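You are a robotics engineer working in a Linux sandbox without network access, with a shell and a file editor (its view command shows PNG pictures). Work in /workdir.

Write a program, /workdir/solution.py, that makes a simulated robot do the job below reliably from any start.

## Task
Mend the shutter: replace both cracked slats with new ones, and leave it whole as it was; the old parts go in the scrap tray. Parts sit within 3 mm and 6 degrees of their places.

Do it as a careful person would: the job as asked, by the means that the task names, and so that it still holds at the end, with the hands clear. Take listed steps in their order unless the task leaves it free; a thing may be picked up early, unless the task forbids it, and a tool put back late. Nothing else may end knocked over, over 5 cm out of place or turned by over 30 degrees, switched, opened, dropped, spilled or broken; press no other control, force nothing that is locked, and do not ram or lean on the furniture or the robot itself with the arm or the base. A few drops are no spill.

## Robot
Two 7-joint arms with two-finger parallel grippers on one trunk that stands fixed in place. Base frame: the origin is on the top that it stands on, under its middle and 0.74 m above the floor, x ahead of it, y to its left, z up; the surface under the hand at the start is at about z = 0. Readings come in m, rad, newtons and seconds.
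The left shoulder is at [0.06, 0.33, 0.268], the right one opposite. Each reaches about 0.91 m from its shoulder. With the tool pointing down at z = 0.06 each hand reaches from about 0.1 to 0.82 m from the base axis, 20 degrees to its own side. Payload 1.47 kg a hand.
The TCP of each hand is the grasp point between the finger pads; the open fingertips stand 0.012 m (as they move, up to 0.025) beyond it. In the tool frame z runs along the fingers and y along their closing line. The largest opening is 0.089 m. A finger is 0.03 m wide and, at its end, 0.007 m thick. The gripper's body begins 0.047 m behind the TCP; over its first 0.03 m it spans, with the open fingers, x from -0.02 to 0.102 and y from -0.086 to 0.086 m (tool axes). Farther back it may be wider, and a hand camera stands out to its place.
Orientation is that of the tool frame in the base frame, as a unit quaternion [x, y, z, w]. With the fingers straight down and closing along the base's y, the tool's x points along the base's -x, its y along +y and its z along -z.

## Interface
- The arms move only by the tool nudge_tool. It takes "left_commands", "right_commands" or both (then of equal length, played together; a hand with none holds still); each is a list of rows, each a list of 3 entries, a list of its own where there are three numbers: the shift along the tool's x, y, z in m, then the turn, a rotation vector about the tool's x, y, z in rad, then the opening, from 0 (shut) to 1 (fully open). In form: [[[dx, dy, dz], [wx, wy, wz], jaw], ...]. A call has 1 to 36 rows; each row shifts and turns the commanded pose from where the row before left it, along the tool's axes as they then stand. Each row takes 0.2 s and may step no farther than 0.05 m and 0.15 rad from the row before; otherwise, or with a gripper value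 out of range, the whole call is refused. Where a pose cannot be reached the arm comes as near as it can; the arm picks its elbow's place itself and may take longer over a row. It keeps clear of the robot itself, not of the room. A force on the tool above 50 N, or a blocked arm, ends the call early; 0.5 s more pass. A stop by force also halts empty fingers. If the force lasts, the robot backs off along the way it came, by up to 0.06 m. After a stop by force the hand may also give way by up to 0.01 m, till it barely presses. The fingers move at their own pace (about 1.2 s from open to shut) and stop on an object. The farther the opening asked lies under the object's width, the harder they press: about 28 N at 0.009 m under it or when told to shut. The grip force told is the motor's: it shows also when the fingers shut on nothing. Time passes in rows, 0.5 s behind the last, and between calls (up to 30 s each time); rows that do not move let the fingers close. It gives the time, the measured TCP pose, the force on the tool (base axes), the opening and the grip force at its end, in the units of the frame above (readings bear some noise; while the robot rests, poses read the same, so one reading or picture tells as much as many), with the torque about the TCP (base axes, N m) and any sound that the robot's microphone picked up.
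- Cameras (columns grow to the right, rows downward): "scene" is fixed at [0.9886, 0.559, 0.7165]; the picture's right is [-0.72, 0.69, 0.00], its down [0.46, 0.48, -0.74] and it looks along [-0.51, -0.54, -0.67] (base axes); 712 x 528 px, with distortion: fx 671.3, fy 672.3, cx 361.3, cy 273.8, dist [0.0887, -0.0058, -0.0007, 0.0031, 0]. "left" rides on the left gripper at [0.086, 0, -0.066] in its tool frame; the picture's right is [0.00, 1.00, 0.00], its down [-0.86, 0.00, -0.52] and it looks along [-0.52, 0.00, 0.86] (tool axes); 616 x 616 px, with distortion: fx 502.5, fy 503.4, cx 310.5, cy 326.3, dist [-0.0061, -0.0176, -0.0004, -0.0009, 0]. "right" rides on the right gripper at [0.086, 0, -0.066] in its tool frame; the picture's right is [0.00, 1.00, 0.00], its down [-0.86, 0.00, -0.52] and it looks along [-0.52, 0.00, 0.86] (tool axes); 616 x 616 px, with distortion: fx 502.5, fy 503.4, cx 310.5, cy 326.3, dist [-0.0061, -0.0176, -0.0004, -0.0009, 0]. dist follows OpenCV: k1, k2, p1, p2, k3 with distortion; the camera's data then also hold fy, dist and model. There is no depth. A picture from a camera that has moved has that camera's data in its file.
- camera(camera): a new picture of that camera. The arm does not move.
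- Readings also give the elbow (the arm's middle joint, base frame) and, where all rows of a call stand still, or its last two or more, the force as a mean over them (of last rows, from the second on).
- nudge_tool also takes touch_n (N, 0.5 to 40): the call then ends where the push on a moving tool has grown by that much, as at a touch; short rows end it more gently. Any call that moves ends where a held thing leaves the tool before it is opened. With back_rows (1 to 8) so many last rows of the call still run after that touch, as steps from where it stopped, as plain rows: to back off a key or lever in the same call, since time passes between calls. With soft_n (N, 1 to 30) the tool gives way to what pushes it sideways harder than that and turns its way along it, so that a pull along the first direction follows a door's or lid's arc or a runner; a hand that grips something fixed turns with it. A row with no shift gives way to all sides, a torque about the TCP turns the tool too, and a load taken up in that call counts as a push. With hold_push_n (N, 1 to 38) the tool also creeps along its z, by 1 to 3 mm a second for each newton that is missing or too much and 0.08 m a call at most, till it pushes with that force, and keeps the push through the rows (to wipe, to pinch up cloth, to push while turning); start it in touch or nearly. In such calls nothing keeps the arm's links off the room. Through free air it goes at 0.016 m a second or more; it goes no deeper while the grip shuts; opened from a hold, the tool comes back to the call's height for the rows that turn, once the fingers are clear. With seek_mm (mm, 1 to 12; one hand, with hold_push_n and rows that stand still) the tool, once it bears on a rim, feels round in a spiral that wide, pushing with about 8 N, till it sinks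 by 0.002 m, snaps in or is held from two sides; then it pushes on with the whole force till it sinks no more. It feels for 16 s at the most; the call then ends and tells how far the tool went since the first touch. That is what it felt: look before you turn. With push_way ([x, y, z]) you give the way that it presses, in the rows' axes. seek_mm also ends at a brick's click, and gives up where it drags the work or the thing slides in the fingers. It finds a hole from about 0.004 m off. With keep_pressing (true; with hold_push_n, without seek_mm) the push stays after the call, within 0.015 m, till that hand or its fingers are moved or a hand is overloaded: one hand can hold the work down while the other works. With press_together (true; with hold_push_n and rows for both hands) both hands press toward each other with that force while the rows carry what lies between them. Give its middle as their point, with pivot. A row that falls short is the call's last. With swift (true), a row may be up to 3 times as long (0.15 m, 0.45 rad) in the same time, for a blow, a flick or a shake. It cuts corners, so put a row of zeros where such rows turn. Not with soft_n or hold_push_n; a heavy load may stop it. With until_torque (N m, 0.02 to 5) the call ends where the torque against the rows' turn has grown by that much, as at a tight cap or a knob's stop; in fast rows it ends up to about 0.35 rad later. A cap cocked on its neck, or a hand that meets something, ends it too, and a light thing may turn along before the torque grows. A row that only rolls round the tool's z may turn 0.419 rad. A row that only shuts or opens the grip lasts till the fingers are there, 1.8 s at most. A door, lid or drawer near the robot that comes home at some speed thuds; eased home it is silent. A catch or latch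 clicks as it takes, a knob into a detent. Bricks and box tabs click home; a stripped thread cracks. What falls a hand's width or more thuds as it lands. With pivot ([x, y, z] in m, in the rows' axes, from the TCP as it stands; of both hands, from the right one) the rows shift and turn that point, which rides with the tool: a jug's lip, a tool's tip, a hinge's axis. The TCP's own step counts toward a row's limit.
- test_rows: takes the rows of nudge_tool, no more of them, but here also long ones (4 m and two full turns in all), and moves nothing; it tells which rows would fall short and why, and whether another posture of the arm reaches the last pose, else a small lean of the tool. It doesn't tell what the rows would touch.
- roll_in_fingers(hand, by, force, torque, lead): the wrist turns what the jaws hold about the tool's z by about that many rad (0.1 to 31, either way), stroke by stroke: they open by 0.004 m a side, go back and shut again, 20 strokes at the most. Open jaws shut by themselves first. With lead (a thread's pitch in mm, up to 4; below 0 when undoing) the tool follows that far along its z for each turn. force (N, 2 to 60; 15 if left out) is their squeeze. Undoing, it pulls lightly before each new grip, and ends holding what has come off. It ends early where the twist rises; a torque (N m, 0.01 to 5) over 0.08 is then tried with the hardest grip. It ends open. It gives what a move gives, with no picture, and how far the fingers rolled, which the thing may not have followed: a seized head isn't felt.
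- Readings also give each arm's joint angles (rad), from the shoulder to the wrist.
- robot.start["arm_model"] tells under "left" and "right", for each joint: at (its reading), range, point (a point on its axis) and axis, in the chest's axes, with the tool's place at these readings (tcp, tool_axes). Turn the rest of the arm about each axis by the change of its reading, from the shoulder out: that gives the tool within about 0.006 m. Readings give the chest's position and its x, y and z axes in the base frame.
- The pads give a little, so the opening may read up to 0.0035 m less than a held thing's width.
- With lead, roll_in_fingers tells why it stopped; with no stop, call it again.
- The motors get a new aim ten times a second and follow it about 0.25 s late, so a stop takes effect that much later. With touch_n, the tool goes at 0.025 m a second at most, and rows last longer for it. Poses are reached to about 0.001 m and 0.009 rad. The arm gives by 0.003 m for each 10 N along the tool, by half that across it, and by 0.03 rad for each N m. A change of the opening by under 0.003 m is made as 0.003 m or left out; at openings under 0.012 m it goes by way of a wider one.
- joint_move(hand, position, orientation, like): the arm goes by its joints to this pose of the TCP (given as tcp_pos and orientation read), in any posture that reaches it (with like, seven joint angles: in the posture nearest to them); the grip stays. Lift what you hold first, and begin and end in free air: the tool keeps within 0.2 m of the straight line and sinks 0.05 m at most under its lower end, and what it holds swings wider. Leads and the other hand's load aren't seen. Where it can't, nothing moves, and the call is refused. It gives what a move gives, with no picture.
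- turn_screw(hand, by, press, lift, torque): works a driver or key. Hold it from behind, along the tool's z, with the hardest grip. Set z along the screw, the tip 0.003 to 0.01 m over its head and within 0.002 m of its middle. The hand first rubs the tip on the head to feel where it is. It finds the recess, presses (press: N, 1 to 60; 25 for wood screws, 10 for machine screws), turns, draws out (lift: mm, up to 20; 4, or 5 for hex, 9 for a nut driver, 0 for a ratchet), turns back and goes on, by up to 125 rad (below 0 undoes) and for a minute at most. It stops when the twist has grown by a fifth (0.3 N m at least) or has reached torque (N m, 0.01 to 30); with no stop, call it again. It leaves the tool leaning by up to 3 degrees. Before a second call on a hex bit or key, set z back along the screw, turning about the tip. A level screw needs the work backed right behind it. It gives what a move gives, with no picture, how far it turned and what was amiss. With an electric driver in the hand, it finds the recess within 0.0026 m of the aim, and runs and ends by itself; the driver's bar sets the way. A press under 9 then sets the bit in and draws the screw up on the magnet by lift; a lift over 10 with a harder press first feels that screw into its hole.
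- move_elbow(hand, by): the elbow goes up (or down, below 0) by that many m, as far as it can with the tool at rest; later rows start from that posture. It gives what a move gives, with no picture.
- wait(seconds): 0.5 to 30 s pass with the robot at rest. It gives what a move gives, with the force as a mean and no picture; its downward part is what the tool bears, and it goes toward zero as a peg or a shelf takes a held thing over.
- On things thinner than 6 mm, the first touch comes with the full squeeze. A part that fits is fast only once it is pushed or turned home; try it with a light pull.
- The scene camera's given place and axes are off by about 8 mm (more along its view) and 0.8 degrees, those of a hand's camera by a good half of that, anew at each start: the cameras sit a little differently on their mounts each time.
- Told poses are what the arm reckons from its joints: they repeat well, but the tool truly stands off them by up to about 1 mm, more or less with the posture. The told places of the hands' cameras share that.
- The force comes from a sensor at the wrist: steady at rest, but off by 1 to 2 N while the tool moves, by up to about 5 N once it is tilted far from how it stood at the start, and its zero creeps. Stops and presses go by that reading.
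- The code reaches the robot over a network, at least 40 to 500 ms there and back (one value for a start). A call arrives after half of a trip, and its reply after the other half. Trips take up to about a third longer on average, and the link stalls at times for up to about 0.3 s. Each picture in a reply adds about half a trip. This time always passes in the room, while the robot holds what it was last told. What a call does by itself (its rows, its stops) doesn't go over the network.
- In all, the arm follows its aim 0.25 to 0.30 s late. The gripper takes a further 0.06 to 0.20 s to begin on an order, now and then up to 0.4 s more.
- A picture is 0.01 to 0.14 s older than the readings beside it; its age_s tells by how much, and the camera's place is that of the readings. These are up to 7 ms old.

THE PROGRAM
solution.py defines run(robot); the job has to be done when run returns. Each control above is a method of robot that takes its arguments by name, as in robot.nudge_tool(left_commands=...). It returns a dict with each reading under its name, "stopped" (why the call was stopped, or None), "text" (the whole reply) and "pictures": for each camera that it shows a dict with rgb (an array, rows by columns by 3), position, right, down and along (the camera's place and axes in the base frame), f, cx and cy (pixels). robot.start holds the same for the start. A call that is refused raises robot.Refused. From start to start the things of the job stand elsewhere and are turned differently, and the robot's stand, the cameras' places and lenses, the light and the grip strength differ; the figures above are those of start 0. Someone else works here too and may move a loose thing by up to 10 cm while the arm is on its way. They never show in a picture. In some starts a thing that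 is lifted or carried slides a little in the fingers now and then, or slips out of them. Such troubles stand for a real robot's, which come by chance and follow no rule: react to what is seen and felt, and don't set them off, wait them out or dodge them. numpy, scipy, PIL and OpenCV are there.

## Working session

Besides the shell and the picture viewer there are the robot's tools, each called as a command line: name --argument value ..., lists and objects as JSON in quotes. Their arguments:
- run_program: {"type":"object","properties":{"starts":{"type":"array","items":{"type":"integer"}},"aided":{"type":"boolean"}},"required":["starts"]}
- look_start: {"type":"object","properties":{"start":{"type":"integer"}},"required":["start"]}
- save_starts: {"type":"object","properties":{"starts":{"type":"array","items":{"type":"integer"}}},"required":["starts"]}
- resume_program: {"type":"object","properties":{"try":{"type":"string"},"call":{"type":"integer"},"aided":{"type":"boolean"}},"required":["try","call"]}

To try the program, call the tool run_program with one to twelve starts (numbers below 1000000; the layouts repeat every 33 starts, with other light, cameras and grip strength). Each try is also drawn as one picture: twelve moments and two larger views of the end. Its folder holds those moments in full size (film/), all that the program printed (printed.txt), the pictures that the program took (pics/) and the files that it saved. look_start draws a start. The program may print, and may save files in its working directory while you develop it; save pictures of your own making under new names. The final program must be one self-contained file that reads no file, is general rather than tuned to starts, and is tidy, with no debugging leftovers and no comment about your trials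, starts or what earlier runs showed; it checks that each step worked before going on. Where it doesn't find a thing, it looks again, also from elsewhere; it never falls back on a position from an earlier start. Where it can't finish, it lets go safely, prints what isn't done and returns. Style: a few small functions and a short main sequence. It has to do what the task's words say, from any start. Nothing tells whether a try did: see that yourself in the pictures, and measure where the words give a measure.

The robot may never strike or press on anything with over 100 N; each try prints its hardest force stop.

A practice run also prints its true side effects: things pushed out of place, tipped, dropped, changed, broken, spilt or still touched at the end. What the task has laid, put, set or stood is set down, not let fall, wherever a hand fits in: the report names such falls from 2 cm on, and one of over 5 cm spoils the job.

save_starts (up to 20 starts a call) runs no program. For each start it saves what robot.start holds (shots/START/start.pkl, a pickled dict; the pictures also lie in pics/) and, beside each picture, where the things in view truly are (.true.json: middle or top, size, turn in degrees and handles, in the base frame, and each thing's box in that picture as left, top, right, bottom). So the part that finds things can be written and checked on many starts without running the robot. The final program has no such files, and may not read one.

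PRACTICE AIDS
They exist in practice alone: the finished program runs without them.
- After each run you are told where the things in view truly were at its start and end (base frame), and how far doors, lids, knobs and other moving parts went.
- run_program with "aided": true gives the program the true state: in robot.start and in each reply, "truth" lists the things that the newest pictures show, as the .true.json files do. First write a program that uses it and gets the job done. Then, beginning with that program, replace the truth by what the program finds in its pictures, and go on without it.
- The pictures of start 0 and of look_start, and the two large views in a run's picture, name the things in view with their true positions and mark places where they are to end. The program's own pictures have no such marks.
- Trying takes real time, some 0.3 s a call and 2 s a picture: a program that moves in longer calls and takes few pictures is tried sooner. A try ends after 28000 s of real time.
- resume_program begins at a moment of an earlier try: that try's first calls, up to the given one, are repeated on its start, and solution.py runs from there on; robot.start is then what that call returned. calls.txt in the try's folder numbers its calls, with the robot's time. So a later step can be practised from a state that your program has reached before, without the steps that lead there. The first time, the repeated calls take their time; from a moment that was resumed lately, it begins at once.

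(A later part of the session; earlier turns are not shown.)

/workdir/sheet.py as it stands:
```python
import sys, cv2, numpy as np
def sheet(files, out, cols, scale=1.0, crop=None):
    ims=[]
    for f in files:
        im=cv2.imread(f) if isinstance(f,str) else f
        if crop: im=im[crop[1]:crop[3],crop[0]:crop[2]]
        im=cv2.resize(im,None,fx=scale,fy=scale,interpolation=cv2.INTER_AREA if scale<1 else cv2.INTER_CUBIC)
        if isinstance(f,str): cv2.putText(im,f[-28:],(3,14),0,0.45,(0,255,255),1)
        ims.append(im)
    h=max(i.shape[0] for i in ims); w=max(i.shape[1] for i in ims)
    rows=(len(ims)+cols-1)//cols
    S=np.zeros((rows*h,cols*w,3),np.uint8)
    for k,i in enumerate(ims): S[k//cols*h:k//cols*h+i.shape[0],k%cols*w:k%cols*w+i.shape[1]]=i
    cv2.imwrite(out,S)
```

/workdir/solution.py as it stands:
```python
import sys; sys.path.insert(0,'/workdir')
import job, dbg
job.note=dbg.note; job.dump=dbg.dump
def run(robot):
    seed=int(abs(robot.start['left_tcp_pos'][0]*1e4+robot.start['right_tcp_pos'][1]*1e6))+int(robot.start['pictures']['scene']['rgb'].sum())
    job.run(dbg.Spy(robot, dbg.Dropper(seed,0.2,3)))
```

run_program --starts '[126,127,128,129,130,131,132,133,134,141,143,147]' --aided true

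```text
start 126: the program ran to its end; ended at 415 s after 247 calls; force stops 0; side effects: none; picture: runs/027_start126/film.png
truly, at the start (base frame, m): shutter slat middle [0.385, -0.018, 0.03], turned 45.0 degrees; shutter slat middle [0.414, 0.011, 0.03], turned 45.0 degrees; shutter slat middle [0.654, 0.237, 0.032], turned 141.0 degrees; shutter slat middle [0.697, 0.279, 0.032], turned 141.0 degrees; shutter slat middle [0.499, 0.096, 0.03], turned 45.0 degrees; shutter slat middle [0.527, 0.124, 0.03], turned 45.0 degrees; cover strip middle [0.519, -0.01, 0.053], turned 45.0 degrees; cover strip middle [0.393, 0.116, 0.053], turned 45.0 degrees; cracked slat middle [0.442, 0.039, 0.03], turned 45.0 degrees; cracked slat middle [0.47, 0.067, 0.03], turned 45.0 degrees; scrap tray top [0.244, -0.173, 0.014], turned 45.0 degrees; shutter leaflet middle [0.293, 0.313, 0.133], turned 41.0 degrees; shutter frame middle [0.454, 0.055, 0.033], turned 45.0 degrees; shutter work board middle [0.47, 0.039, 0.014], turned 45.0 degrees; scrap tray middle [0.244, -0.173, 0.023], turned 45.0 degrees
truly, at the end (base frame, m): shutter slat middle [0.386, -0.017, 0.029], turned 45.0 degrees; shutter slat middle [0.414, 0.011, 0.029], turned 45.0 degrees; shutter slat middle [0.47, 0.068, 0.029], turned 45.0 degrees; shutter slat middle [0.442, 0.04, 0.029], turned 45.0 degrees; shutter slat middle [0.499, 0.096, 0.029], turned 45.0 degrees; shutter slat middle [0.527, 0.124, 0.029], turned 45.0 degrees; cover strip middle [0.52, -0.009, 0.053], turned 45.0 degrees; cover strip middle [0.394, 0.117, 0.053], turned 45.0 degrees; cracked slat middle [0.229, -0.18, 0.018], turned -135.0 degrees; cracked slat middle [0.254, -0.148, 0.018], turned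 45.0 degrees; scrap tray top [0.245, -0.173, 0.014], turned 45.0 degrees; shutter frame middle [0.455, 0.056, 0.033], turned 45.0 degrees; shutter work board middle [0.471, 0.039, 0.014], turned 45.0 degrees; scrap tray middle [0.245, -0.173, 0.023], turned 45.0 degrees; shutter leaflet middle [0.298, 0.307, 0.133], turned 43.0 degrees
Trouble in scrap_slat: the part slipped out of the fingers.
Trouble in fit_strip: the part slipped out of the fingers.
Done: both cracked slats are replaced and lie in the scrap tray, and the cover strips are back on.

start 127: the program ran to its end; ended at 474 s after 276 calls; force stops 0; side effects: none; picture: runs/027_start127/film.png
truly, at the start (base frame, m): shutter slat middle [0.485, -0.09, 0.03], turned 90.0 degrees; shutter slat middle [0.485, -0.05, 0.03], turned 90.0 degrees; shutter slat middle [0.495, 0.28, 0.032], turned -174.0 degrees; shutter slat middle [0.495, 0.34, 0.032], turned -174.0 degrees; shutter slat middle [0.485, 0.07, 0.03], turned 90.0 degrees; shutter slat middle [0.485, 0.11, 0.03], turned 90.0 degrees; cover strip middle [0.574, 0.01, 0.053], turned 90.0 degrees; cover strip middle [0.396, 0.01, 0.053], turned 90.0 degrees; cracked slat middle [0.485, -0.01, 0.03], turned 90.0 degrees; cracked slat middle [0.485, 0.03, 0.03], turned 90.0 degrees; scrap tray top [0.495, -0.3, 0.014], turned 90.0 degrees; shutter frame middle [0.483, 0.01, 0.033], turned 90.0 degrees; scrap tray middle [0.495, -0.3, 0.023], turned 90.0 degrees; shutter work board middle [0.505, 0.01, 0.014], turned 90.0 degrees; shutter leaflet middle [0.207, 0.01, 0.133], turned 96.0 degrees
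truly, at the end (base frame, m): shutter slat middle [0.486, -0.091, 0.029], turned 90.0 degrees; shutter slat middle [0.486, -0.051, 0.029], turned 90.0 degrees; shutter slat middle [0.486, 0.029, 0.029], turned -90.0 degrees; shutter slat middle [0.486, -0.011, 0.029], turned 90.0 degrees; shutter slat middle [0.486, 0.069, 0.029], turned 90.0 degrees; shutter slat middle [0.486, 0.109, 0.029], turned 90.0 degrees; cover strip middle [0.575, 0.009, 0.053], turned 90.0 degrees; cover strip middle [0.397, 0.009, 0.053], turned 90.0 degrees; cracked slat middle [0.485, -0.322, 0.018], turned 89.0 degrees; cracked slat middle [0.486, -0.275, 0.018], turned 89.0 degrees; scrap tray top [0.497, -0.301, 0.014], turned 90.0 degrees; shutter frame middle [0.484, 0.009, 0.033], turned 90.0 degrees; shutter work board middle [0.505, 0.01, 0.014], turned 90.0 degrees; shutter leaflet middle [0.207, 0.01, 0.133], turned 96.0 degrees; scrap tray middle [0.497, -0.301, 0.023], turned 90.0 degrees
Trouble in fit_slat: the part slipped out of the fingers.
Trouble in fit_slat: the part slipped out of the fingers.
Done: both cracked slats are replaced and lie in the scrap tray, and the cover strips are back on.

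start 128: the program ran to its end; ended at 589 s after 305 calls; force stops 0; side effects: none; picture: runs/027_start128/film.png
truly, at the start (base frame, m): shutter slat middle [0.485, -0.09, 0.03], turned 90.0 degrees; shutter slat middle [0.485, -0.05, 0.03], turned 90.0 degrees; shutter slat middle [0.495, 0.28, 0.032], turned -174.0 degrees; shutter slat middle [0.495, 0.34, 0.032], turned -174.0 degrees; shutter slat middle [0.485, 0.07, 0.03], turned 90.0 degrees; shutter slat middle [0.485, 0.11, 0.03], turned 90.0 degrees; cover strip middle [0.574, 0.01, 0.053], turned 90.0 degrees; cover strip middle [0.396, 0.01, 0.053], turned 90.0 degrees; cracked slat middle [0.485, -0.01, 0.03], turned 90.0 degrees; cracked slat middle [0.485, 0.03, 0.03], turned 90.0 degrees; scrap tray top [0.495, -0.3, 0.014], turned 90.0 degrees; shutter frame middle [0.483, 0.01, 0.033], turned 90.0 degrees; scrap tray middle [0.495, -0.3, 0.023], turned 90.0 degrees; shutter work board middle [0.505, 0.01, 0.014], turned 90.0 degrees; shutter leaflet middle [0.175, -0.002, 0.133], turned 85.0 degrees
truly, at the end (base frame, m): shutter slat middle [0.486, -0.091, 0.029], turned 90.0 degrees; shutter slat middle [0.486, -0.051, 0.029], turned 90.0 degrees; shutter slat middle [0.487, 0.029, 0.029], turned 90.0 degrees; shutter slat middle [0.486, -0.011, 0.029], turned 90.0 degrees; shutter slat middle [0.486, 0.069, 0.029], turned 90.0 degrees; shutter slat middle [0.486, 0.109, 0.029], turned 90.0 degrees; cover strip middle [0.575, 0.01, 0.053], turned 90.0 degrees; cover strip middle [0.397, 0.01, 0.053], turned 90.0 degrees; cracked slat middle [0.486, -0.323, 0.018], turned 89.0 degrees; cracked slat middle [0.486, -0.277, 0.018], turned 90.0 degrees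; scrap tray top [0.496, -0.301, 0.014], turned 90.0 degrees; shutter frame middle [0.484, 0.01, 0.033], turned 90.0 degrees; shutter work board middle [0.505, 0.01, 0.014], turned 90.0 degrees; scrap tray middle [0.496, -0.301, 0.023], turned 90.0 degrees; shutter leaflet middle [0.175, -0.002, 0.133], turned 85.0 degrees
Trouble in fit_slat: the part slipped out of the fingers.
Trouble in fit_slat: the fingers have no room round the part.
Trouble in fit_strip: the part slipped out of the fingers.
Trouble in fit_strip: the part slipped out of the fingers.
Done: both cracked slats are replaced and lie in the scrap tray, and the cover strips are back on.

start 129: the program ran to its end; ended at 853 s after 346 calls; force stops 1, the hardest at 50 N; side effects: none; picture: runs/027_start129/film.png
truly, at the start (base frame, m): shutter slat middle [0.435, -0.09, 0.03], turned 90.0 degrees; shutter slat middle [0.435, -0.05, 0.03], turned 90.0 degrees; shutter slat middle [0.445, 0.28, 0.032], turned -174.0 degrees; shutter slat middle [0.445, 0.34, 0.032], turned -174.0 degrees; shutter slat middle [0.435, 0.07, 0.03], turned 90.0 degrees; shutter slat middle [0.435, 0.11, 0.03], turned 90.0 degrees; cover strip middle [0.524, 0.01, 0.053], turned 90.0 degrees; cover strip middle [0.346, 0.01, 0.053], turned 90.0 degrees; cracked slat middle [0.435, -0.01, 0.03], turned 90.0 degrees; cracked slat middle [0.435, 0.03, 0.03], turned 90.0 degrees; scrap tray top [0.445, -0.3, 0.014], turned 90.0 degrees; shutter leaflet middle [0.179, 0.029, 0.133], turned 90.0 degrees; shutter frame middle [0.433, 0.01, 0.033], turned 90.0 degrees; shutter work board middle [0.455, 0.01, 0.014], turned 90.0 degrees; scrap tray middle [0.445, -0.3, 0.023], turned 90.0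 degrees
truly, at the end (base frame, m): shutter slat middle [0.436, -0.091, 0.029], turned 90.0 degrees; shutter slat middle [0.436, -0.051, 0.029], turned 90.0 degrees; shutter slat middle [0.454, 0.237, 0.014], turned -90.0 degrees; shutter slat middle [0.435, -0.011, 0.029], turned 90.0 degrees; shutter slat middle [0.435, 0.069, 0.029], turned 90.0 degrees; shutter slat middle [0.435, 0.109, 0.029], turned 90.0 degrees; cover strip middle [0.591, 0.009, 0.017], turned 90.0 degrees; cover strip middle [0.445, 0.203, 0.017], turned 0.0 degrees; cracked slat middle [0.435, -0.324, 0.018], turned 91.0 degrees; cracked slat middle [0.435, -0.279, 0.018], turned 90.0 degrees; scrap tray top [0.446, -0.301, 0.014], turned 90.0 degrees; shutter frame middle [0.433, 0.009, 0.033], turned 90.0 degrees; shutter work board middle [0.455, 0.01, 0.014], turned 90.0 degrees; scrap tray middle [0.446, -0.301, 0.023], turned 90.0 degrees; shutter leaflet middle [0.179, 0.029, 0.133], turned 90.0 degrees
Trouble in fit_slat: the part slipped out of the fingers.
Trouble in fit_slat: the fingers have no room round the part.
Trouble in fit_slat: the fingers have no room round the part.
Trouble in fit_slat: the fingers missed the part.
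Trouble in fit_slat: the fingers have no room round the part.
Trouble in fit_slat: the fingers have no room round the part.
Trouble in fit_slat: the fingers have no room round the part.
Trouble in fit_slat: the fingers missed the part.
Trouble in fit_slat: the fingers have no room round the part.
Trouble in fit_slat: 1.1280898876404495 is not a number from 0 to 1.
Trouble in fit_slat: the fingers missed the part.
Trouble in fit_slat: the fingers have no room round the part.
Not done: 1 new slats to fit, 2 cover strips to snap on; fit_slat keeps failing.

start 130: the program ran to its end; ended at 730 s after 328 calls; force stops 0; side effects: none; picture: runs/027_start130/film.png
truly, at the start (base frame, m): shutter slat middle [0.485, -0.04, 0.03], turned 90.0 degrees; shutter slat middle [0.485, 0.0, 0.03], turned 90.0 degrees; shutter slat middle [0.495, 0.33, 0.032], turned -174.0 degrees; shutter slat middle [0.495, 0.39, 0.032], turned -174.0 degrees; shutter slat middle [0.485, 0.12, 0.03], turned 90.0 degrees; shutter slat middle [0.485, 0.16, 0.03], turned 90.0 degrees; cover strip middle [0.574, 0.06, 0.053], turned 90.0 degrees; cover strip middle [0.396, 0.06, 0.053], turned 90.0 degrees; cracked slat middle [0.485, 0.04, 0.03], turned 90.0 degrees; cracked slat middle [0.485, 0.08, 0.03], turned 90.0 degrees; scrap tray top [0.495, -0.25, 0.014], turned 90.0 degrees; shutter leaflet middle [0.192, 0.051, 0.133], turned 83.0 degrees; shutter frame middle [0.482, 0.06, 0.033], turned 90.0 degrees; scrap tray middle [0.495, -0.25, 0.023], turned 90.0 degrees; shutter work board middle [0.505, 0.06, 0.014], turned 90.0 degrees
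truly, at the end (base frame, m): shutter slat middle [0.485, -0.039, 0.029], turned 90.0 degrees; shutter slat middle [0.485, 0.001, 0.029], turned 90.0 degrees; shutter slat middle [0.495, 0.33, 0.032], turned -168.0 degrees; shutter slat middle [0.485, 0.041, 0.029], turned -90.0 degrees; shutter slat middle [0.485, 0.127, 0.038], turned 79.0 degrees; shutter slat middle [0.485, 0.161, 0.029], turned 90.0 degrees; cover strip middle [0.64, 0.06, 0.017], turned 90.0 degrees; cover strip middle [0.493, 0.27, 0.017], turned 0.0 degrees; cracked slat middle [0.487, -0.266, 0.018], turned -90.0 degrees; cracked slat middle [0.487, 0.063, 0.053], turned 1.0 degrees; scrap tray top [0.495, -0.25, 0.014], turned 90.0 degrees; shutter frame middle [0.482, 0.061, 0.033], turned 90.0 degrees; shutter work board middle [0.505, 0.06, 0.014], turned 90.0 degrees; shutter leaflet middle [0.192, 0.051, 0.133], turned 83.0 degrees; scrap tray middle [0.495, -0.25, 0.023], turned 90.0 degrees
Trouble in scrap_slat: the part slipped out of the fingers.
Trouble in scrap_slat: the fingers have no room round the part.
Trouble in fit_slat: the part slipped out of the fingers.
Trouble in scrap_slat: the part slipped out of the fingers.
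Trouble in scrap_slat: the part is not where it was seen.
Trouble in scrap_slat: the fingers missed the part.
Trouble in scrap_slat: the fingers missed the part.
Trouble in scrap_slat: the fingers missed the part.
Trouble in scrap_slat: the fingers missed the part.
Trouble in scrap_slat: the fingers missed the part.
Trouble in scrap_slat: the fingers missed the part.
Trouble in scrap_slat: the fingers missed the part.
Trouble in scrap_slat: the fingers missed the part.
Trouble in scrap_slat: the fingers missed the part.
Trouble in scrap_slat: the fingers missed the part.
Not done: 1 old slats to scrap, 1 new slats to fit, 2 cover strips to snap on; scrap_slat keeps failing.

start 131: the program ran to its end; ended at 897 s after 403 calls; force stops 0; side effects: none; picture: runs/027_start131/film.png
truly, at the start (base frame, m): shutter slat middle [0.435, -0.04, 0.03], turned 90.0 degrees; shutter slat middle [0.435, 0.0, 0.03], turned 90.0 degrees; shutter slat middle [0.445, 0.33, 0.032], turned -174.0 degrees; shutter slat middle [0.445, 0.39, 0.032], turned -174.0 degrees; shutter slat middle [0.435, 0.12, 0.03], turned 90.0 degrees; shutter slat middle [0.435, 0.16, 0.03], turned 90.0 degrees; cover strip middle [0.524, 0.06, 0.053], turned 90.0 degrees; cover strip middle [0.346, 0.06, 0.053], turned 90.0 degrees; cracked slat middle [0.435, 0.04, 0.03], turned 90.0 degrees; cracked slat middle [0.435, 0.08, 0.03], turned 90.0 degrees; scrap tray top [0.445, -0.25, 0.014], turned 90.0 degrees; shutter frame middle [0.433, 0.06, 0.033], turned 90.0 degrees; scrap tray middle [0.445, -0.25, 0.023], turned 90.0 degrees; shutter leaflet middle [0.168, -0.003, 0.133], turned 87.0 degrees; shutter work board middle [0.455, 0.06, 0.014], turned 90.0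 degrees
truly, at the end (base frame, m): shutter slat middle [0.435, -0.04, 0.029], turned 90.0 degrees; shutter slat middle [0.435, 0.0, 0.029], turned 90.0 degrees; shutter slat middle [0.444, 0.284, 0.014], turned -90.0 degrees; shutter slat middle [0.436, 0.04, 0.029], turned 90.0 degrees; shutter slat middle [0.435, 0.12, 0.029], turned 90.0 degrees; shutter slat middle [0.435, 0.16, 0.029], turned 90.0 degrees; cover strip middle [0.59, 0.06, 0.017], turned 90.0 degrees; cover strip middle [0.441, 0.252, 0.017], turned 0.0 degrees; cracked slat middle [0.434, -0.27, 0.018], turned 89.0 degrees; cracked slat middle [0.438, -0.226, 0.018], turned 91.0 degrees; scrap tray top [0.446, -0.251, 0.014], turned 90.0 degrees; shutter frame middle [0.432, 0.06, 0.033], turned 90.0 degrees; shutter work board middle [0.455, 0.059, 0.014], turned 90.0 degrees; scrap tray middle [0.446, -0.251, 0.023], turned 90.0 degrees; shutter leaflet middle [0.168, -0.003, 0.133], turned 87.0 degrees
Trouble in scrap_slat: the part slipped out of the fingers.
Trouble in fit_slat: the part slipped out of the fingers.
Trouble in fit_slat: the part is not where it was seen.
Trouble in fit_slat: the fingers have no room round the part.
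Trouble in fit_slat: the fingers have no room round the part.
Trouble in fit_slat: the fingers have no room round the part.
Trouble in fit_slat: the fingers have no room round the part.
Trouble in fit_slat: the fingers have no room round the part.
Trouble in fit_slat: the fingers have no room round the part.
Trouble in fit_slat: the fingers have no room round the part.
Trouble in fit_slat: the fingers missed the part.
Trouble in fit_slat: the fingers missed the part.
Trouble in fit_slat: the fingers missed the part.
Not done: 1 new slats to fit, 2 cover strips to snap on; fit_slat keeps failing.

start 132: the program ran to its end; ended at 416 s after 237 calls; force stops 0; side effects: none; picture: runs/027_start132/film.png
truly, at the start (base frame, m): shutter slat middle [0.485, -0.04, 0.03], turned 90.0 degrees; shutter slat middle [0.485, 0.0, 0.03], turned 90.0 degrees; shutter slat middle [0.495, 0.33, 0.032], turned -174.0 degrees; shutter slat middle [0.495, 0.39, 0.032], turned -174.0 degrees; shutter slat middle [0.485, 0.12, 0.03], turned 90.0 degrees; shutter slat middle [0.485, 0.16, 0.03], turned 90.0 degrees; cover strip middle [0.574, 0.06, 0.053], turned 90.0 degrees; cover strip middle [0.396, 0.06, 0.053], turned 90.0 degrees; cracked slat middle [0.485, 0.04, 0.03], turned 90.0 degrees; cracked slat middle [0.485, 0.08, 0.03], turned 90.0 degrees; scrap tray top [0.495, -0.25, 0.014], turned 90.0 degrees; shutter leaflet middle [0.189, 0.032, 0.133], turned 87.0 degrees; scrap tray middle [0.495, -0.25, 0.023], turned 90.0 degrees; shutter frame middle [0.483, 0.06, 0.033], turned 90.0 degrees; shutter work board middle [0.505, 0.06, 0.014], turned 90.0 degrees
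truly, at the end (base frame, m): shutter slat middle [0.486, -0.041, 0.029], turned 90.0 degrees; shutter slat middle [0.486, -0.001, 0.029], turned 90.0 degrees; shutter slat middle [0.487, 0.079, 0.029], turned 90.0 degrees; shutter slat middle [0.486, 0.039, 0.029], turned 90.0 degrees; shutter slat middle [0.486, 0.119, 0.029], turned 90.0 degrees; shutter slat middle [0.486, 0.159, 0.029], turned 90.0 degrees; cover strip middle [0.575, 0.06, 0.053], turned 90.0 degrees; cover strip middle [0.397, 0.059, 0.053], turned 90.0 degrees; cracked slat middle [0.484, -0.273, 0.018], turned 89.0 degrees; cracked slat middle [0.478, -0.233, 0.018], turned 89.0 degrees; scrap tray top [0.496, -0.252, 0.014], turned 90.0 degrees; shutter frame middle [0.484, 0.06, 0.033], turned 90.0 degrees; shutter work board middle [0.505, 0.06, 0.014], turned 90.0 degrees; shutter leaflet middle [0.189, 0.032, 0.133], turned 87.0 degrees; scrap tray middle [0.496, -0.252, 0.023], turned 90.0 degrees
Trouble in remove_strip: the part slipped out of the fingers.
Done: both cracked slats are replaced and lie in the scrap tray, and the cover strips are back on.

start 133: the program ran to its end; ended at 437 s after 245 calls; force stops 0; side effects: none; picture: runs/027_start133/film.png
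truly, at the start (base frame, m): shutter slat middle [0.485, -0.09, 0.03], turned 90.0 degrees; shutter slat middle [0.485, -0.05, 0.03], turned 90.0 degrees; shutter slat middle [0.495, 0.28, 0.032], turned -174.0 degrees; shutter slat middle [0.495, 0.34, 0.032], turned -174.0 degrees; shutter slat middle [0.485, 0.07, 0.03], turned 90.0 degrees; shutter slat middle [0.485, 0.11, 0.03], turned 90.0 degrees; cover strip middle [0.574, 0.01, 0.053], turned 90.0 degrees; cover strip middle [0.396, 0.01, 0.053], turned 90.0 degrees; cracked slat middle [0.485, -0.01, 0.03], turned 90.0 degrees; cracked slat middle [0.485, 0.03, 0.03], turned 90.0 degrees; scrap tray top [0.495, -0.3, 0.014], turned 90.0 degrees; shutter frame middle [0.483, 0.01, 0.033], turned 90.0 degrees; shutter work board middle [0.505, 0.01, 0.014], turned 90.0 degrees; shutter leaflet middle [0.184, -0.006, 0.133], turned 90.0 degrees; scrap tray middle [0.495, -0.3, 0.023], turned 90.0 degrees
truly, at the end (base frame, m): shutter slat middle [0.486, -0.091, 0.029], turned 90.0 degrees; shutter slat middle [0.486, -0.051, 0.029], turned 90.0 degrees; shutter slat middle [0.485, 0.029, 0.029], turned 90.0 degrees; shutter slat middle [0.486, -0.011, 0.029], turned 90.0 degrees; shutter slat middle [0.486, 0.069, 0.029], turned 90.0 degrees; shutter slat middle [0.486, 0.109, 0.029], turned 90.0 degrees; cover strip middle [0.575, 0.009, 0.053], turned 90.0 degrees; cover strip middle [0.397, 0.009, 0.053], turned 90.0 degrees; cracked slat middle [0.488, -0.317, 0.018], turned -90.0 degrees; cracked slat middle [0.482, -0.279, 0.018], turned 89.0 degrees; scrap tray top [0.496, -0.301, 0.014], turned 90.0 degrees; shutter frame middle [0.484, 0.009, 0.033], turned 90.0 degrees; shutter work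 board middle [0.505, 0.01, 0.014], turned 90.0 degrees; scrap tray middle [0.496, -0.301, 0.023], turned 90.0 degrees; shutter leaflet middle [0.184, -0.006, 0.133], turned 90.0 degrees
Trouble in scrap_slat: the part slipped out of the fingers.
Trouble in scrap_slat: the fingers have no room round the part.
Trouble in fit_strip: the part slipped out of the fingers.
Done: both cracked slats are replaced and lie in the scrap tray, and the cover strips are back on.

start 134: the program ran to its end; ended at 453 s after 265 calls; force stops 0; side effects: none; picture: runs/027_start134/film.png
truly, at the start (base frame, m): shutter slat middle [0.485, -0.09, 0.03], turned 90.0 degrees; shutter slat middle [0.485, -0.05, 0.03], turned 90.0 degrees; shutter slat middle [0.495, 0.28, 0.032], turned -174.0 degrees; shutter slat middle [0.495, 0.34, 0.032], turned -174.0 degrees; shutter slat middle [0.485, 0.07, 0.03], turned 90.0 degrees; shutter slat middle [0.485, 0.11, 0.03], turned 90.0 degrees; cover strip middle [0.574, 0.01, 0.053], turned 90.0 degrees; cover strip middle [0.396, 0.01, 0.053], turned 90.0 degrees; cracked slat middle [0.485, -0.01, 0.03], turned 90.0 degrees; cracked slat middle [0.485, 0.03, 0.03], turned 90.0 degrees; scrap tray top [0.495, -0.3, 0.014], turned 90.0 degrees; shutter leaflet middle [0.188, 0.057, 0.133], turned 89.0 degrees; shutter frame middle [0.483, 0.01, 0.033], turned 90.0 degrees; shutter work board middle [0.505, 0.01, 0.014], turned 90.0 degrees; scrap tray middle [0.495, -0.3, 0.023], turned 90.0 degrees
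truly, at the end (base frame, m): shutter slat middle [0.486, -0.091, 0.029], turned 90.0 degrees; shutter slat middle [0.486, -0.051, 0.029], turned 90.0 degrees; shutter slat middle [0.486, 0.029, 0.029], turned -90.0 degrees; shutter slat middle [0.487, -0.011, 0.029], turned 90.0 degrees; shutter slat middle [0.486, 0.069, 0.029], turned 90.0 degrees; shutter slat middle [0.486, 0.109, 0.029], turned 90.0 degrees; cover strip middle [0.575, 0.01, 0.053], turned 90.0 degrees; cover strip middle [0.397, 0.009, 0.053], turned 90.0 degrees; cracked slat middle [0.484, -0.321, 0.018], turned 88.0 degrees; cracked slat middle [0.485, -0.276, 0.018], turned 89.0 degrees; scrap tray top [0.496, -0.301, 0.014], turned 90.0 degrees; shutter frame middle [0.483, 0.01, 0.033], turned 90.0 degrees; shutter work board middle [0.505, 0.01, 0.014], turned 90.0 degrees; scrap tray middle [0.496, -0.301, 0.023], turned 90.0 degrees; shutter leaflet middle [0.188, 0.057, 0.133], turned 89.0 degrees
Trouble in remove_strip: the part slipped out of the fingers.
Trouble in fit_slat: the part slipped out of the fingers.
Done: both cracked slats are replaced and lie in the scrap tray, and the cover strips are back on.

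start 141: the program ran to its end; ended at 411 s after 246 calls; force stops 0; side effects: none; picture: runs/027_start141/film.png
truly, at the start (base frame, m): shutter slat middle [0.385, -0.018, 0.03], turned 45.0 degrees; shutter slat middle [0.414, 0.011, 0.03], turned 45.0 degrees; shutter slat middle [0.654, 0.237, 0.032], turned 141.0 degrees; shutter slat middle [0.696, 0.279, 0.032], turned 141.0 degrees; shutter slat middle [0.499, 0.096, 0.03], turned 45.0 degrees; shutter slat middle [0.527, 0.124, 0.03], turned 45.0 degrees; cover strip middle [0.519, -0.01, 0.053], turned 45.0 degrees; cover strip middle [0.393, 0.116, 0.053], turned 45.0 degrees; cracked slat middle [0.442, 0.039, 0.03], turned 45.0 degrees; cracked slat middle [0.47, 0.067, 0.03], turned 45.0 degrees; scrap tray top [0.244, -0.173, 0.014], turned 45.0 degrees; shutter leaflet middle [0.299, 0.32, 0.133], turned 51.0 degrees; shutter frame middle [0.454, 0.055, 0.033], turned 45.0 degrees; scrap tray middle [0.244, -0.173, 0.023], turned 45.0 degrees; shutter work board middle [0.47, 0.039, 0.014], turned 45.0 degrees
truly, at the end (base frame, m): shutter slat middle [0.386, -0.019, 0.029], turned 45.0 degrees; shutter slat middle [0.414, 0.009, 0.029], turned 45.0 degrees; shutter slat middle [0.47, 0.066, 0.029], turned 45.0 degrees; shutter slat middle [0.442, 0.038, 0.029], turned 45.0 degrees; shutter slat middle [0.499, 0.094, 0.029], turned 45.0 degrees; shutter slat middle [0.527, 0.122, 0.029], turned 45.0 degrees; cover strip middle [0.52, -0.011, 0.053], turned 45.0 degrees; cover strip middle [0.394, 0.115, 0.053], turned 45.0 degrees; cracked slat middle [0.221, -0.182, 0.018], turned 44.0 degrees; cracked slat middle [0.252, -0.152, 0.018], turned -136.0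 degrees; scrap tray top [0.245, -0.175, 0.014], turned 45.0 degrees; shutter frame middle [0.455, 0.054, 0.033], turned 45.0 degrees; shutter work board middle [0.471, 0.039, 0.014], turned 45.0 degrees; scrap tray middle [0.245, -0.175, 0.023], turned 45.0 degrees; shutter leaflet middle [0.299, 0.32, 0.133], turned 51.0 degrees
Trouble in remove_strip: the part slipped out of the fingers.
Trouble in scrap_slat: the part slipped out of the fingers.
Done: both cracked slats are replaced and lie in the scrap tray, and the cover strips are back on.

start 143: the program ran to its end; ended at 545 s after 302 calls; force stops 0; side effects: none; picture: runs/027_start143/film.png
truly, at the start (base frame, m): shutter slat middle [0.385, -0.088, 0.03], turned 45.0 degrees; shutter slat middle [0.414, -0.06, 0.03], turned 45.0 degrees; shutter slat middle [0.654, 0.166, 0.032], turned 141.0 degrees; shutter slat middle [0.697, 0.209, 0.032], turned 141.0 degrees; shutter slat middle [0.499, 0.025, 0.03], turned 45.0 degrees; shutter slat middle [0.527, 0.053, 0.03], turned 45.0 degrees; cover strip middle [0.519, -0.081, 0.053], turned 45.0 degrees; cover strip middle [0.393, 0.045, 0.053], turned 45.0 degrees; cracked slat middle [0.442, -0.032, 0.03], turned 45.0 degrees; cracked slat middle [0.47, -0.003, 0.03], turned 45.0 degrees; scrap tray top [0.244, -0.244, 0.014], turned 45.0 degrees; shutter frame middle [0.454, -0.016, 0.033], turned 45.0 degrees; scrap tray middle [0.244, -0.244, 0.023], turned 45.0 degrees; shutter work board middle [0.47, -0.032, 0.014], turned 45.0 degrees
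truly, at the end (base frame, m): shutter slat middle [0.386, -0.09, 0.029], turned 45.0 degrees; shutter slat middle [0.414, -0.061, 0.029], turned 45.0 degrees; shutter slat middle [0.471, -0.005, 0.029], turned 45.0 degrees; shutter slat middle [0.443, -0.033, 0.029], turned 45.0 degrees; shutter slat middle [0.499, 0.024, 0.029], turned 45.0 degrees; shutter slat middle [0.527, 0.052, 0.029], turned 45.0 degrees; cover strip middle [0.52, -0.082, 0.053], turned 45.0 degrees; cover strip middle [0.394, 0.044, 0.053], turned 45.0 degrees; cracked slat middle [0.221, -0.252, 0.018], turned 44.0 degrees; cracked slat middle [0.255, -0.219, 0.018], turned 44.0 degrees; scrap tray top [0.245, -0.246, 0.014], turned 45.0 degrees; shutter frame middle [0.455, -0.017, 0.033], turned 45.0 degrees; shutter work board middle [0.471, -0.032, 0.014], turned 45.0 degrees; scrap tray middle [0.245, -0.246, 0.023], turned 45.0 degrees
Trouble in fit_slat: the part slipped out of the fingers.
Trouble in fit_slat: the part slipped out of the fingers.
Trouble in fit_strip: the part is not where it was seen.
Trouble in fit_strip: the part slipped out of the fingers.
Done: both cracked slats are replaced and lie in the scrap tray, and the cover strips are back on.

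start 147: the program ran to its end; ended at 405 s after 239 calls; force stops 0; side effects: none; picture: runs/027_start147/film.png
truly, at the start (base frame, m): shutter slat middle [0.315, -0.018, 0.03], turned 45.0 degrees; shutter slat middle [0.343, 0.011, 0.03], turned 45.0 degrees; shutter slat middle [0.583, 0.237, 0.032], turned 141.0 degrees; shutter slat middle [0.626, 0.279, 0.032], turned 141.0 degrees; shutter slat middle [0.428, 0.096, 0.03], turned 45.0 degrees; shutter slat middle [0.456, 0.124, 0.03], turned 45.0 degrees; cover strip middle [0.448, -0.01, 0.053], turned 45.0 degrees; cover strip middle [0.322, 0.116, 0.053], turned 45.0 degrees; cracked slat middle [0.371, 0.039, 0.03], turned 45.0 degrees; cracked slat middle [0.4, 0.067, 0.03], turned 45.0 degrees; scrap tray top [0.173, -0.173, 0.014], turned 45.0 degrees; shutter leaflet middle [0.256, 0.296, 0.133], turned 45.0 degrees; shutter frame middle [0.384, 0.055, 0.033], turned 45.0 degrees; shutter work board middle [0.4, 0.039, 0.014], turned 45.0 degrees
truly, at the end (base frame, m): shutter slat middle [0.316, -0.018, 0.029], turned 45.0 degrees; shutter slat middle [0.344, 0.01, 0.029], turned 45.0 degrees; shutter slat middle [0.401, 0.066, 0.029], turned 45.0 degrees; shutter slat middle [0.372, 0.039, 0.029], turned 45.0 degrees; shutter slat middle [0.429, 0.095, 0.029], turned 45.0 degrees; shutter slat middle [0.457, 0.123, 0.029], turned 45.0 degrees; cover strip middle [0.449, -0.01, 0.053], turned 45.0 degrees; cover strip middle [0.324, 0.116, 0.053], turned 45.0 degrees; cracked slat middle [0.151, -0.182, 0.018], turned 44.0 degrees; cracked slat middle [0.181, -0.151, 0.018], turned 45.0 degrees; scrap tray top [0.174, -0.175, 0.014], turned 45.0 degrees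; shutter frame middle [0.385, 0.055, 0.033], turned 45.0 degrees; shutter work board middle [0.4, 0.039, 0.014], turned 45.0 degrees; shutter leaflet middle [0.263, 0.291, 0.133], turned 47.0 degrees; scrap tray middle [0.174, -0.175, 0.023], turned 45.0 degrees
Trouble in fit_slat: the part slipped out of the fingers.
Done: both cracked slats are replaced and lie in the scrap tray, and the cover strips are back on.
```

```bash
cd /workdir && cp final.py solution.py && ./ev '027_start129' 220; ./ev '027_start131' 220
```

```text
== 027_start129
 # plan left -1.600 [0. 0. 0.1 -0. -0. 0. ] 0.023
 # plan left -1.600 [0. 0. 0.1 -0. -0. 0. ] 0.023
 DROP fit_slat>slot_in>line_up>go 0 of 6
 slip
 TRUE shutter slat [0.445,0.239,0.022] yaw -90.0 tilt 145 
 # scan [0.4453 0.2395 0.0218] ypr=[179.54 -55.23 179.36] 0.748
 # scan [0.4453 0.2362 0.0216] ypr=[-0.56 70.29 0.62] 0.743
 # plan left 12
 # drag [0. -0.008 0. ]
136 l t=282 fit_slat>fetch>pick>drag p=[0.4456,0.2386,0.0488] f=[0.2,0.3,0.2] o=0.0 STOP (left hand): the force on the tool passed its limit at 50 N (the readings are from after the stop); the commanded pose is now the m
 # TROUBLE the fingers have no room round the part
 TRUE cover strip [0.443,0.212,0.017] yaw -1.0 tilt 0 
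 # scan [0.4451 0.2373 0.0202] ypr=[-0.2 63.88 179.99] 0.850
 # scan [0.4447 0.2375 0.0203] ypr=[-0.02 63.84 179.87] 0.811
 # plan left 12
 # drag [0. -0.028 0. ]
 # TROUBLE the fingers have no room round the part
 TRUE cover strip [0.444,0.203,0.017] yaw 0.0 tilt 0 
 # scan [0.4464 0.2365 0.0148] ypr=[-1.8 86.77 -178.37] 0.823
 # scan [0.4468 0.2339 0.0234] ypr=[0.03 78.19 -179.72] 0.861
 # plan left 2.400 [-0. 20. 22. 90. 0. -0.] 0.052
 # TROUBLE the fingers missed the part
 # scan [0.4481 0.2362 0.0148] ypr=[-1.39 86.49 1.48] 0.946
 # drag [-0.03 -0.036 0. ]
 # TROUBLE the fingers have no room round the part
 # scan [0.449 0.2331 0.0237] ypr=[-0.86 79.32 1.04] 0.861
 # scan [0.4476 0.2368 0.0118] ypr=[-179.3 82.75 179.24] 0.891
 # plan left 12
 # drag [-0.03 -0.036 0. ]
 # TROUBLE the fingers have no room round the part
 # scan [0.4483 0.2368 0.0147] ypr=[-1.44 86.03 1.46] 0.843
 # scan [0.4485 0.2368 0.0149] ypr=[-1.55 86.73 1.6 ] 0.807
 # plan left 12
 # drag [-0.03 -0.032 0. ]
 # TROUBLE the fingers have no room round the part
 # scan [0.4483 0.2366 0.0146] ypr=[-1.66 85.99 1.52] 0.809
 # scan [0.4503 0.2337 0.0239] ypr=[-1.46 79.19 1.79] 0.841
 # plan left 2.400 [-0. 20. 22. 90. 0. 0.] 0.052
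 # TROUBLE the fingers missed the part
 TRUE shutter slat [0.449,0.236,0.013] yaw -90.0 tilt 180 
 # scan [0.4493 0.236 0.0149] ypr=[-1.69 86.52 1.61] 0.934
 # drag [0. -0.036 0. ]
 # TROUBLE the fingers have no room round the part
 # scan [0.4507 0.2364 0.0122] ypr=[0.85 -83.51 0.82] 0.869
 # scan [0.4506 0.2366 0.015 ] ypr=[-2.27 87.09 2.13] 0.916
 # plan left 12
 # drag [0.03 -0.032 0. ]
 DROP fit_slat>fetch>pick>drag>go 2 of 4
 # TROUBLE 1.1280898876404495 is not a number from 0 to 1
 # scan [0.453 0.2362 0.022 ] ypr=[-1.47 68.81 1.57] 0.875
 # scan [0.452 0.2337 0.0231] ypr=[-0.14 77.31 0.51] 0.827
 # plan left 3.763 [-0. 20. 22. 90. -0. -0.] 0.042
325 l t=806 fit_slat>fetch>pick>close_on>grip>jaws p=[0.4726,0.2436,0.043] f=[0.2,0.6,0.8] o=0.0 STOP (left hand): the held thing left the tool; the commanded pose is now the measured one
 # TROUBLE the fingers missed the part
 # scan [0.4506 0.235 0.0149] ypr=[-1.79 86.65 1.56] 0.900
 # plan left 12
 # drag [0.03 -0.04 0. ]
 # TROUBLE the fingers have no room round the part
Trouble in fit_slat: the fingers have no room round the part.
Not done: 1 new slats to fit, 2 cover strips to snap on; fit_slat keeps failing.
== 027_start131
 # plan left -1.600 [0. 0. 0.1 0. -0. 0. ] 0.023
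 DROP scrap_slat>sight_tray>go 4 of 9
 slip
 TRUE cracked slat [0.445,-0.042,0.045] yaw 115.0 tilt 55 
 # scan [0.4441 -0.0414 0.0481] ypr=[-3.09 -32.91 -14.82] 0.628
 # scan [0.4488 -0.041 0.0471] ypr=[-3.14 -35.28 -16. ] 0.545
 # plan right 0.502 [30. 0. -10.7 -0. 0. 0. ] 0.023
 # plan left -1.600 [0. 0. 0.1 -0. -0. 0. ] 0.023
 DROP fit_slat>slot_in>line_up>go 0 of 6
 slip
 TRUE shutter slat [0.444,0.289,0.022] yaw -90.0 tilt 146 
 # scan [0.4437 0.2898 0.0219] ypr=[0.61 55.76 -0.57] 0.754
 # scan [0.4439 0.2871 0.0212] ypr=[-0.15 71.83 0.06] 0.765
 # plan left 2.640 [0. 20. 22. 90. -0. 0.] 0.052
 # TROUBLE the part is not where it was seen
 # scan [0.4437 0.29 0.0222] ypr=[0.47 54.16 -0.46] 0.779
 # scan [0.444 0.2873 0.0213] ypr=[179.98 -72.08 -179.91] 0.764
 # plan left 12
 # drag [0. -0.008 0. ]
 # TROUBLE the fingers have no room round the part
 # scan [0.4431 0.2873 0.0208] ypr=[0.5 70.22 -0.07] 0.701
 # scan [0.4435 0.2899 0.0221] ypr=[0.28 54.47 -0.22] 0.822
 # plan left 12
 # drag [0. 0.008 0. ]
 # TROUBLE the fingers have no room round the part
 TRUE shutter slat [0.443,0.288,0.021] yaw -90.0 tilt 152 
 # scan [0.443 0.2875 0.0205] ypr=[-0.11 68.88 -0.1 ] 0.842
 # scan [0.4433 0.2881 0.0202] ypr=[-0.04 66.8 0.16] 0.837
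 # drag [0. -0.008 0. ]
 # TROUBLE the fingers have no room round the part
 TRUE cover strip [0.441,0.253,0.017] yaw 0.0 tilt 0 
 # scan [0.4436 0.2873 0.0141] ypr=[0.4 86.13 -0.29] 0.867
 # scan [0.4454 0.2833 0.0243] ypr=[-0.02 85.39 -0.04] 0.825
 # plan left 12
 # drag [-0.03 -0.032 0. ]
 # TROUBLE the fingers have no room round the part
 # scan [0.444 0.2874 0.0141] ypr=[0.35 86.23 -0.49] 0.795
 # scan [0.4439 0.2872 0.0144] ypr=[0.4 87.19 -0.5 ] 0.875
 # plan left 12
 # drag [-0.03 -0.036 0. ]
 # TROUBLE the fingers have no room round the part
 # scan [0.4443 0.2873 0.0141] ypr=[0.74 86.06 -0.6 ] 0.790
 # scan [0.4443 0.2876 0.0142] ypr=[0.83 86.34 -0.9 ] 0.861
 # plan left 12
 # drag [-0.03 -0.032 0. ]
 # TROUBLE the fingers have no room round the part
 # scan [0.4442 0.2877 0.0147] ypr=[0.93 87.93 -0.76] 0.744
 # scan [0.4439 0.2881 0.0201] ypr=[-179.9 -67.27 179.97] 0.835
 # drag [0. 0.008 0. ]
 # TROUBLE the fingers have no room round the part
 TRUE shutter slat [0.445,0.283,0.013] yaw -90.0 tilt 180 
 # scan [0.4458 0.284 0.0199] ypr=[0.09 66.26 -0.01] 0.807
 # scan [0.4452 0.2839 0.0202] ypr=[0.16 67.16 0.02] 0.794
 # plan left 5.853 [0. 17.3 24.4 98. 0. -0. ] 0.043
 # TROUBLE the fingers missed the part
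 # scan [0.4441 0.2859 0.0205] ypr=[0.16 68.7 -0.03] 0.877
 # scan [0.4438 0.2838 0.0239] ypr=[1.24 83.49 -0.24] 0.766
 # plan left 4.242 [0. 20. 22. 90. -0. -0.] 0.042
373 l t=836 fit_slat>fetch>pick>close_on>grip>jaws p=[0.4649,0.2945,0.0427] f=[-2.4,0.1,-1.3] o=0.0 STOP (left hand): the held thing left the tool; the commanded pose is now the measured one
 # TROUBLE the fingers missed the part
 # scan [0.444 0.2852 0.0204] ypr=[-0.08 68.12 0.01] 0.845
 # scan [0.4438 0.2849 0.0141] ypr=[0.19 86.02 -0.21] 0.725
 # plan left 4.577 [-0. 20. 22. 90. 0. 0.] 0.042
396 l t=894 fit_slat>fetch>pick>close_on>grip>jaws p=[0.464,0.2939,0.0424] f=[-2.3,0.0,-1.3] o=0.0 STOP (left hand): the held thing left the tool; the commanded pose is now the measured one
 # TROUBLE the fingers missed the part
Trouble in fit_slat: the fingers missed the part.
Not done: 1 new slats to fit, 2 cover strips to snap on; fit_slat keeps failing.
```

```bash
cd /workdir && ./ev '027_start130' 220; sed -n 282,326p job.py; cat ps.py
```

```text
== 027_start130
 DROP scrap_slat>sight_tray>go 5 of 7
 slip
 TRUE cracked slat [0.49,-0.161,0.014] yaw -91.0 tilt 180 
 # scan [0.4912 -0.162 0.0143] ypr=[175.99 -88.89 176.62] 1.637
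 # plan right 12
 # drag [0. -0.012 0. ]
 # TROUBLE the fingers have no room round the part
 TRUE cracked slat [0.491,-0.151,0.013] yaw -90.0 tilt 180 
 # scan [0.492 -0.1522 0.0145] ypr=[-176.45 88.55 175.73] 1.753
 # plan right 3.000 [0. 20. 22. 90. 0. 0.] 0.046
 # plan left -1.600 [0. -0. 0.1 0. -0. 0. ] 0.023
 DROP fit_slat>slot_in>line_up>go 8 of 9
 slip
 TRUE shutter slat [0.473,0.07,0.04] yaw 63.0 tilt 27 
 # scan [0.474 0.0697 0.0405] ypr=[8.73 -63.27 33.11] 0.934
 # plan left 3.983 [-10. 20. 22. 90. -0. 0.] 0.052
143 r t=324 fit_slat>regrasp>grip>jaws p=[0.487,-0.0143,0.1376] f=[0.3,-0.3,1.4] o=0.0067 
 DROP scrap_slat>sight_tray>go 4 of 9
 slip
 TRUE cracked slat [0.493,0.066,0.039] yaw -116.0 tilt 151 
 # scan [0.4946 0.0659 0.0397] ypr=[2.05 58.37 -24.91] 0.776
 # scan [0.4936 0.0664 0.0393] ypr=[7.28 61.88 -29.41] 0.915
 # plan left 4.893 [30. 17.3 19.6 82. 0. -0. ] 0.053
 # TROUBLE the part is not where it was seen
 # scan [0.4949 0.0664 0.0395] ypr=[-171.27 -62.16 -149.13] 0.911
 # plan left 5.120 [30. 17.3 19.6 82. -0. 0. ] 0.053
225 r t=519 scrap_slat>regrasp>grip>jaws p=[0.4858,-0.0346,0.1388] f=[0.6,-0.2,1.8] o=0.0 
 # TROUBLE the fingers missed the part
235 r t=541 scrap_slat>regrasp>grip>jaws p=[0.4864,-0.035,0.1408] f=[0.4,-0.1,1.4] o=0.0 
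 # TROUBLE the fingers missed the part
245 r t=563 scrap_slat>regrasp>grip>jaws p=[0.4868,-0.034,0.139] f=[0.6,-0.1,1.8] o=0.0 
 # TROUBLE the fingers missed the part
255 r t=584 scrap_slat>regrasp>grip>jaws p=[0.4863,-0.0344,0.1386] f=[0.3,-0.4,1.6] o=0.0 
 # TROUBLE the fingers missed the part
265 r t=606 scrap_slat>regrasp>grip>jaws p=[0.487,-0.0352,0.1404] f=[0.4,-0.2,1.6] o=0.0 
 # TROUBLE the fingers missed the part
275 r t=628 scrap_slat>regrasp>grip>jaws p=[0.4858,-0.034,0.1397] f=[0.6,-0.4,1.5] o=0.0 
 # TROUBLE the fingers missed the part
285 r t=650 scrap_slat>regrasp>grip>jaws p=[0.4869,-0.0347,0.1391] f=[0.7,-0.4,1.4] o=0.0 
 # TROUBLE the fingers missed the part
295 r t=672 scrap_slat>regrasp>grip>jaws p=[0.4874,-0.0348,0.1407] f=[0.6,-0.4,1.7] o=0.0 
 # TROUBLE the fingers missed the part
305 r t=694 scrap_slat>regrasp>grip>jaws p=[0.4863,-0.0348,0.1399] f=[0.7,-0.7,1.5] o=0.0 
 # TROUBLE the fingers missed the part
315 r t=715 scrap_slat>regrasp>grip>jaws p=[0.4875,-0.0348,0.1403] f=[0.6,-0.2,1.7] o=0.0 
 # TROUBLE the fingers missed the part
Trouble in scrap_slat: the fingers missed the part.
Not done: 1 old slats to scrap, 1 new slats to fit, 2 cover strips to snap on; scrap_slat keeps failing.
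            self.unwind(tool)
            views.append(self.look())
        return views

    def grasps(self, part, heading):
        """Ways to take a part, each with its cost, the part's pose turned to suit, the tool's pose and the openings."""
        for half_turn, quarter, lean in itertools.product(HALF_TURNS, (0, 1), (0, 8, -8, 16, -16, 24, -24)):
            pose, across, deep = part.pose @ half_turn, part.size[1 + quarter], part.size[2 - quarter]
            axes = pose @ place(roll=90 * quarter + lean)
            if pose[:3, 0] @ heading < 0 or axes[2, 2] < 0.65:
                continue
            dip = min(0.35 * deep, 0.0205 - deep / 2) + (across > 3 * deep) * across / 2 * abs(lean) / 57
            for shift, shy, gap in lattice((0, -0.01, -0.03, 0.015, 0.03), (0, 0.15, 0.3), (0.016, 0.01, 0.006)):
                tool = axes @ place(part.grasp[0, 3] + shift, 0, tips(across) - dip + shy * deep, roll=180)
                cost = 4 * quarter + abs(lean) / 8 + 40 * abs(shift) + shy * (3 if deep > 0.01 else 30) - 100 * gap
                yield cost + 0.4 * self.strain(tool), pose, tool, across, across + gap + deep * abs(lean) / 57

    def plan(self, part, boxes, heading):
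        """The best grasp that leaves the fingers room, if there is one."""
        best, lowest = None, 12
        for cost, pose, tool, across, width in sorted(self.grasps(part, heading), key=lambda grasp: grasp[0]):
            if cost < lowest:
                room = clearance(apply(raised(tool, 0.002), hand_points(across, width)), boxes)
                cost += 1000 * max(0.0015 - room, 0)
                if room > -0.0005 and cost < lowest:
                    best, lowest = (pose, tool, width), cost
        note("plan", self.hand, lowest, *(best and (np.round(untwist(inv(part.grasp) @ inv(best[0]) @ best[1]) * ([1000] * 3 + [57.3] * 3), 1), best[2]) or ()))
        return best

    def way_out(self, part, tool, boxes):
        """The level shift, in the axes of a tool above it, that brings a part to where the fingers have room."""
        body, width = apply(part.pose, SURFACE * part.size / 2), max(part.size[1:])
        moving = np.vstack([body[body[:, 2] >= part.pose[2, 3]], apply(tool, hand_points(0, 0.004))]) + (0, 0, 0.002)
        around = apply(tool @ place(part.grasp[0, 3]), hand_points(width, width + 0.016))

        def share_inside(points):
            return np.mean(clearance(points[..., None, :], boxes) < 0)

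        def cost(shift):
            way = tool[:3, :3] @ shift
            blocked = share_inside(moving + way * np.linspace(0.25, 1, 4)[:, None, None])
            effort = 0.6 * norm(shift) + 0.005 * self.strain(place(*way) @ tool)
            return share_inside(around + way) + 20 * blocked + effort + RANDOM.normal(0, 0.002)

        shifts = lattice(np.linspace(-0.06, 0.06, 5), np.linspace(-0.04, 0.04, 21), [0])
import sys,glob
from sheet import sheet
d=glob.glob('runs/'+sys.argv[1])[0]
a,b=int(sys.argv[2]),int(sys.argv[3])
f=[x for x in sorted(glob.glob(d+'/pics/*.png')) if a<=int(x.split('/')[-1][:3])<=b]
print([x.split('/')[-1] for x in f])
sheet(f,sys.argv[5] if len(sys.argv)>5 else 'v/a.png',4,float(sys.argv[4]) if len(sys.argv)>4 else 0.55)
```

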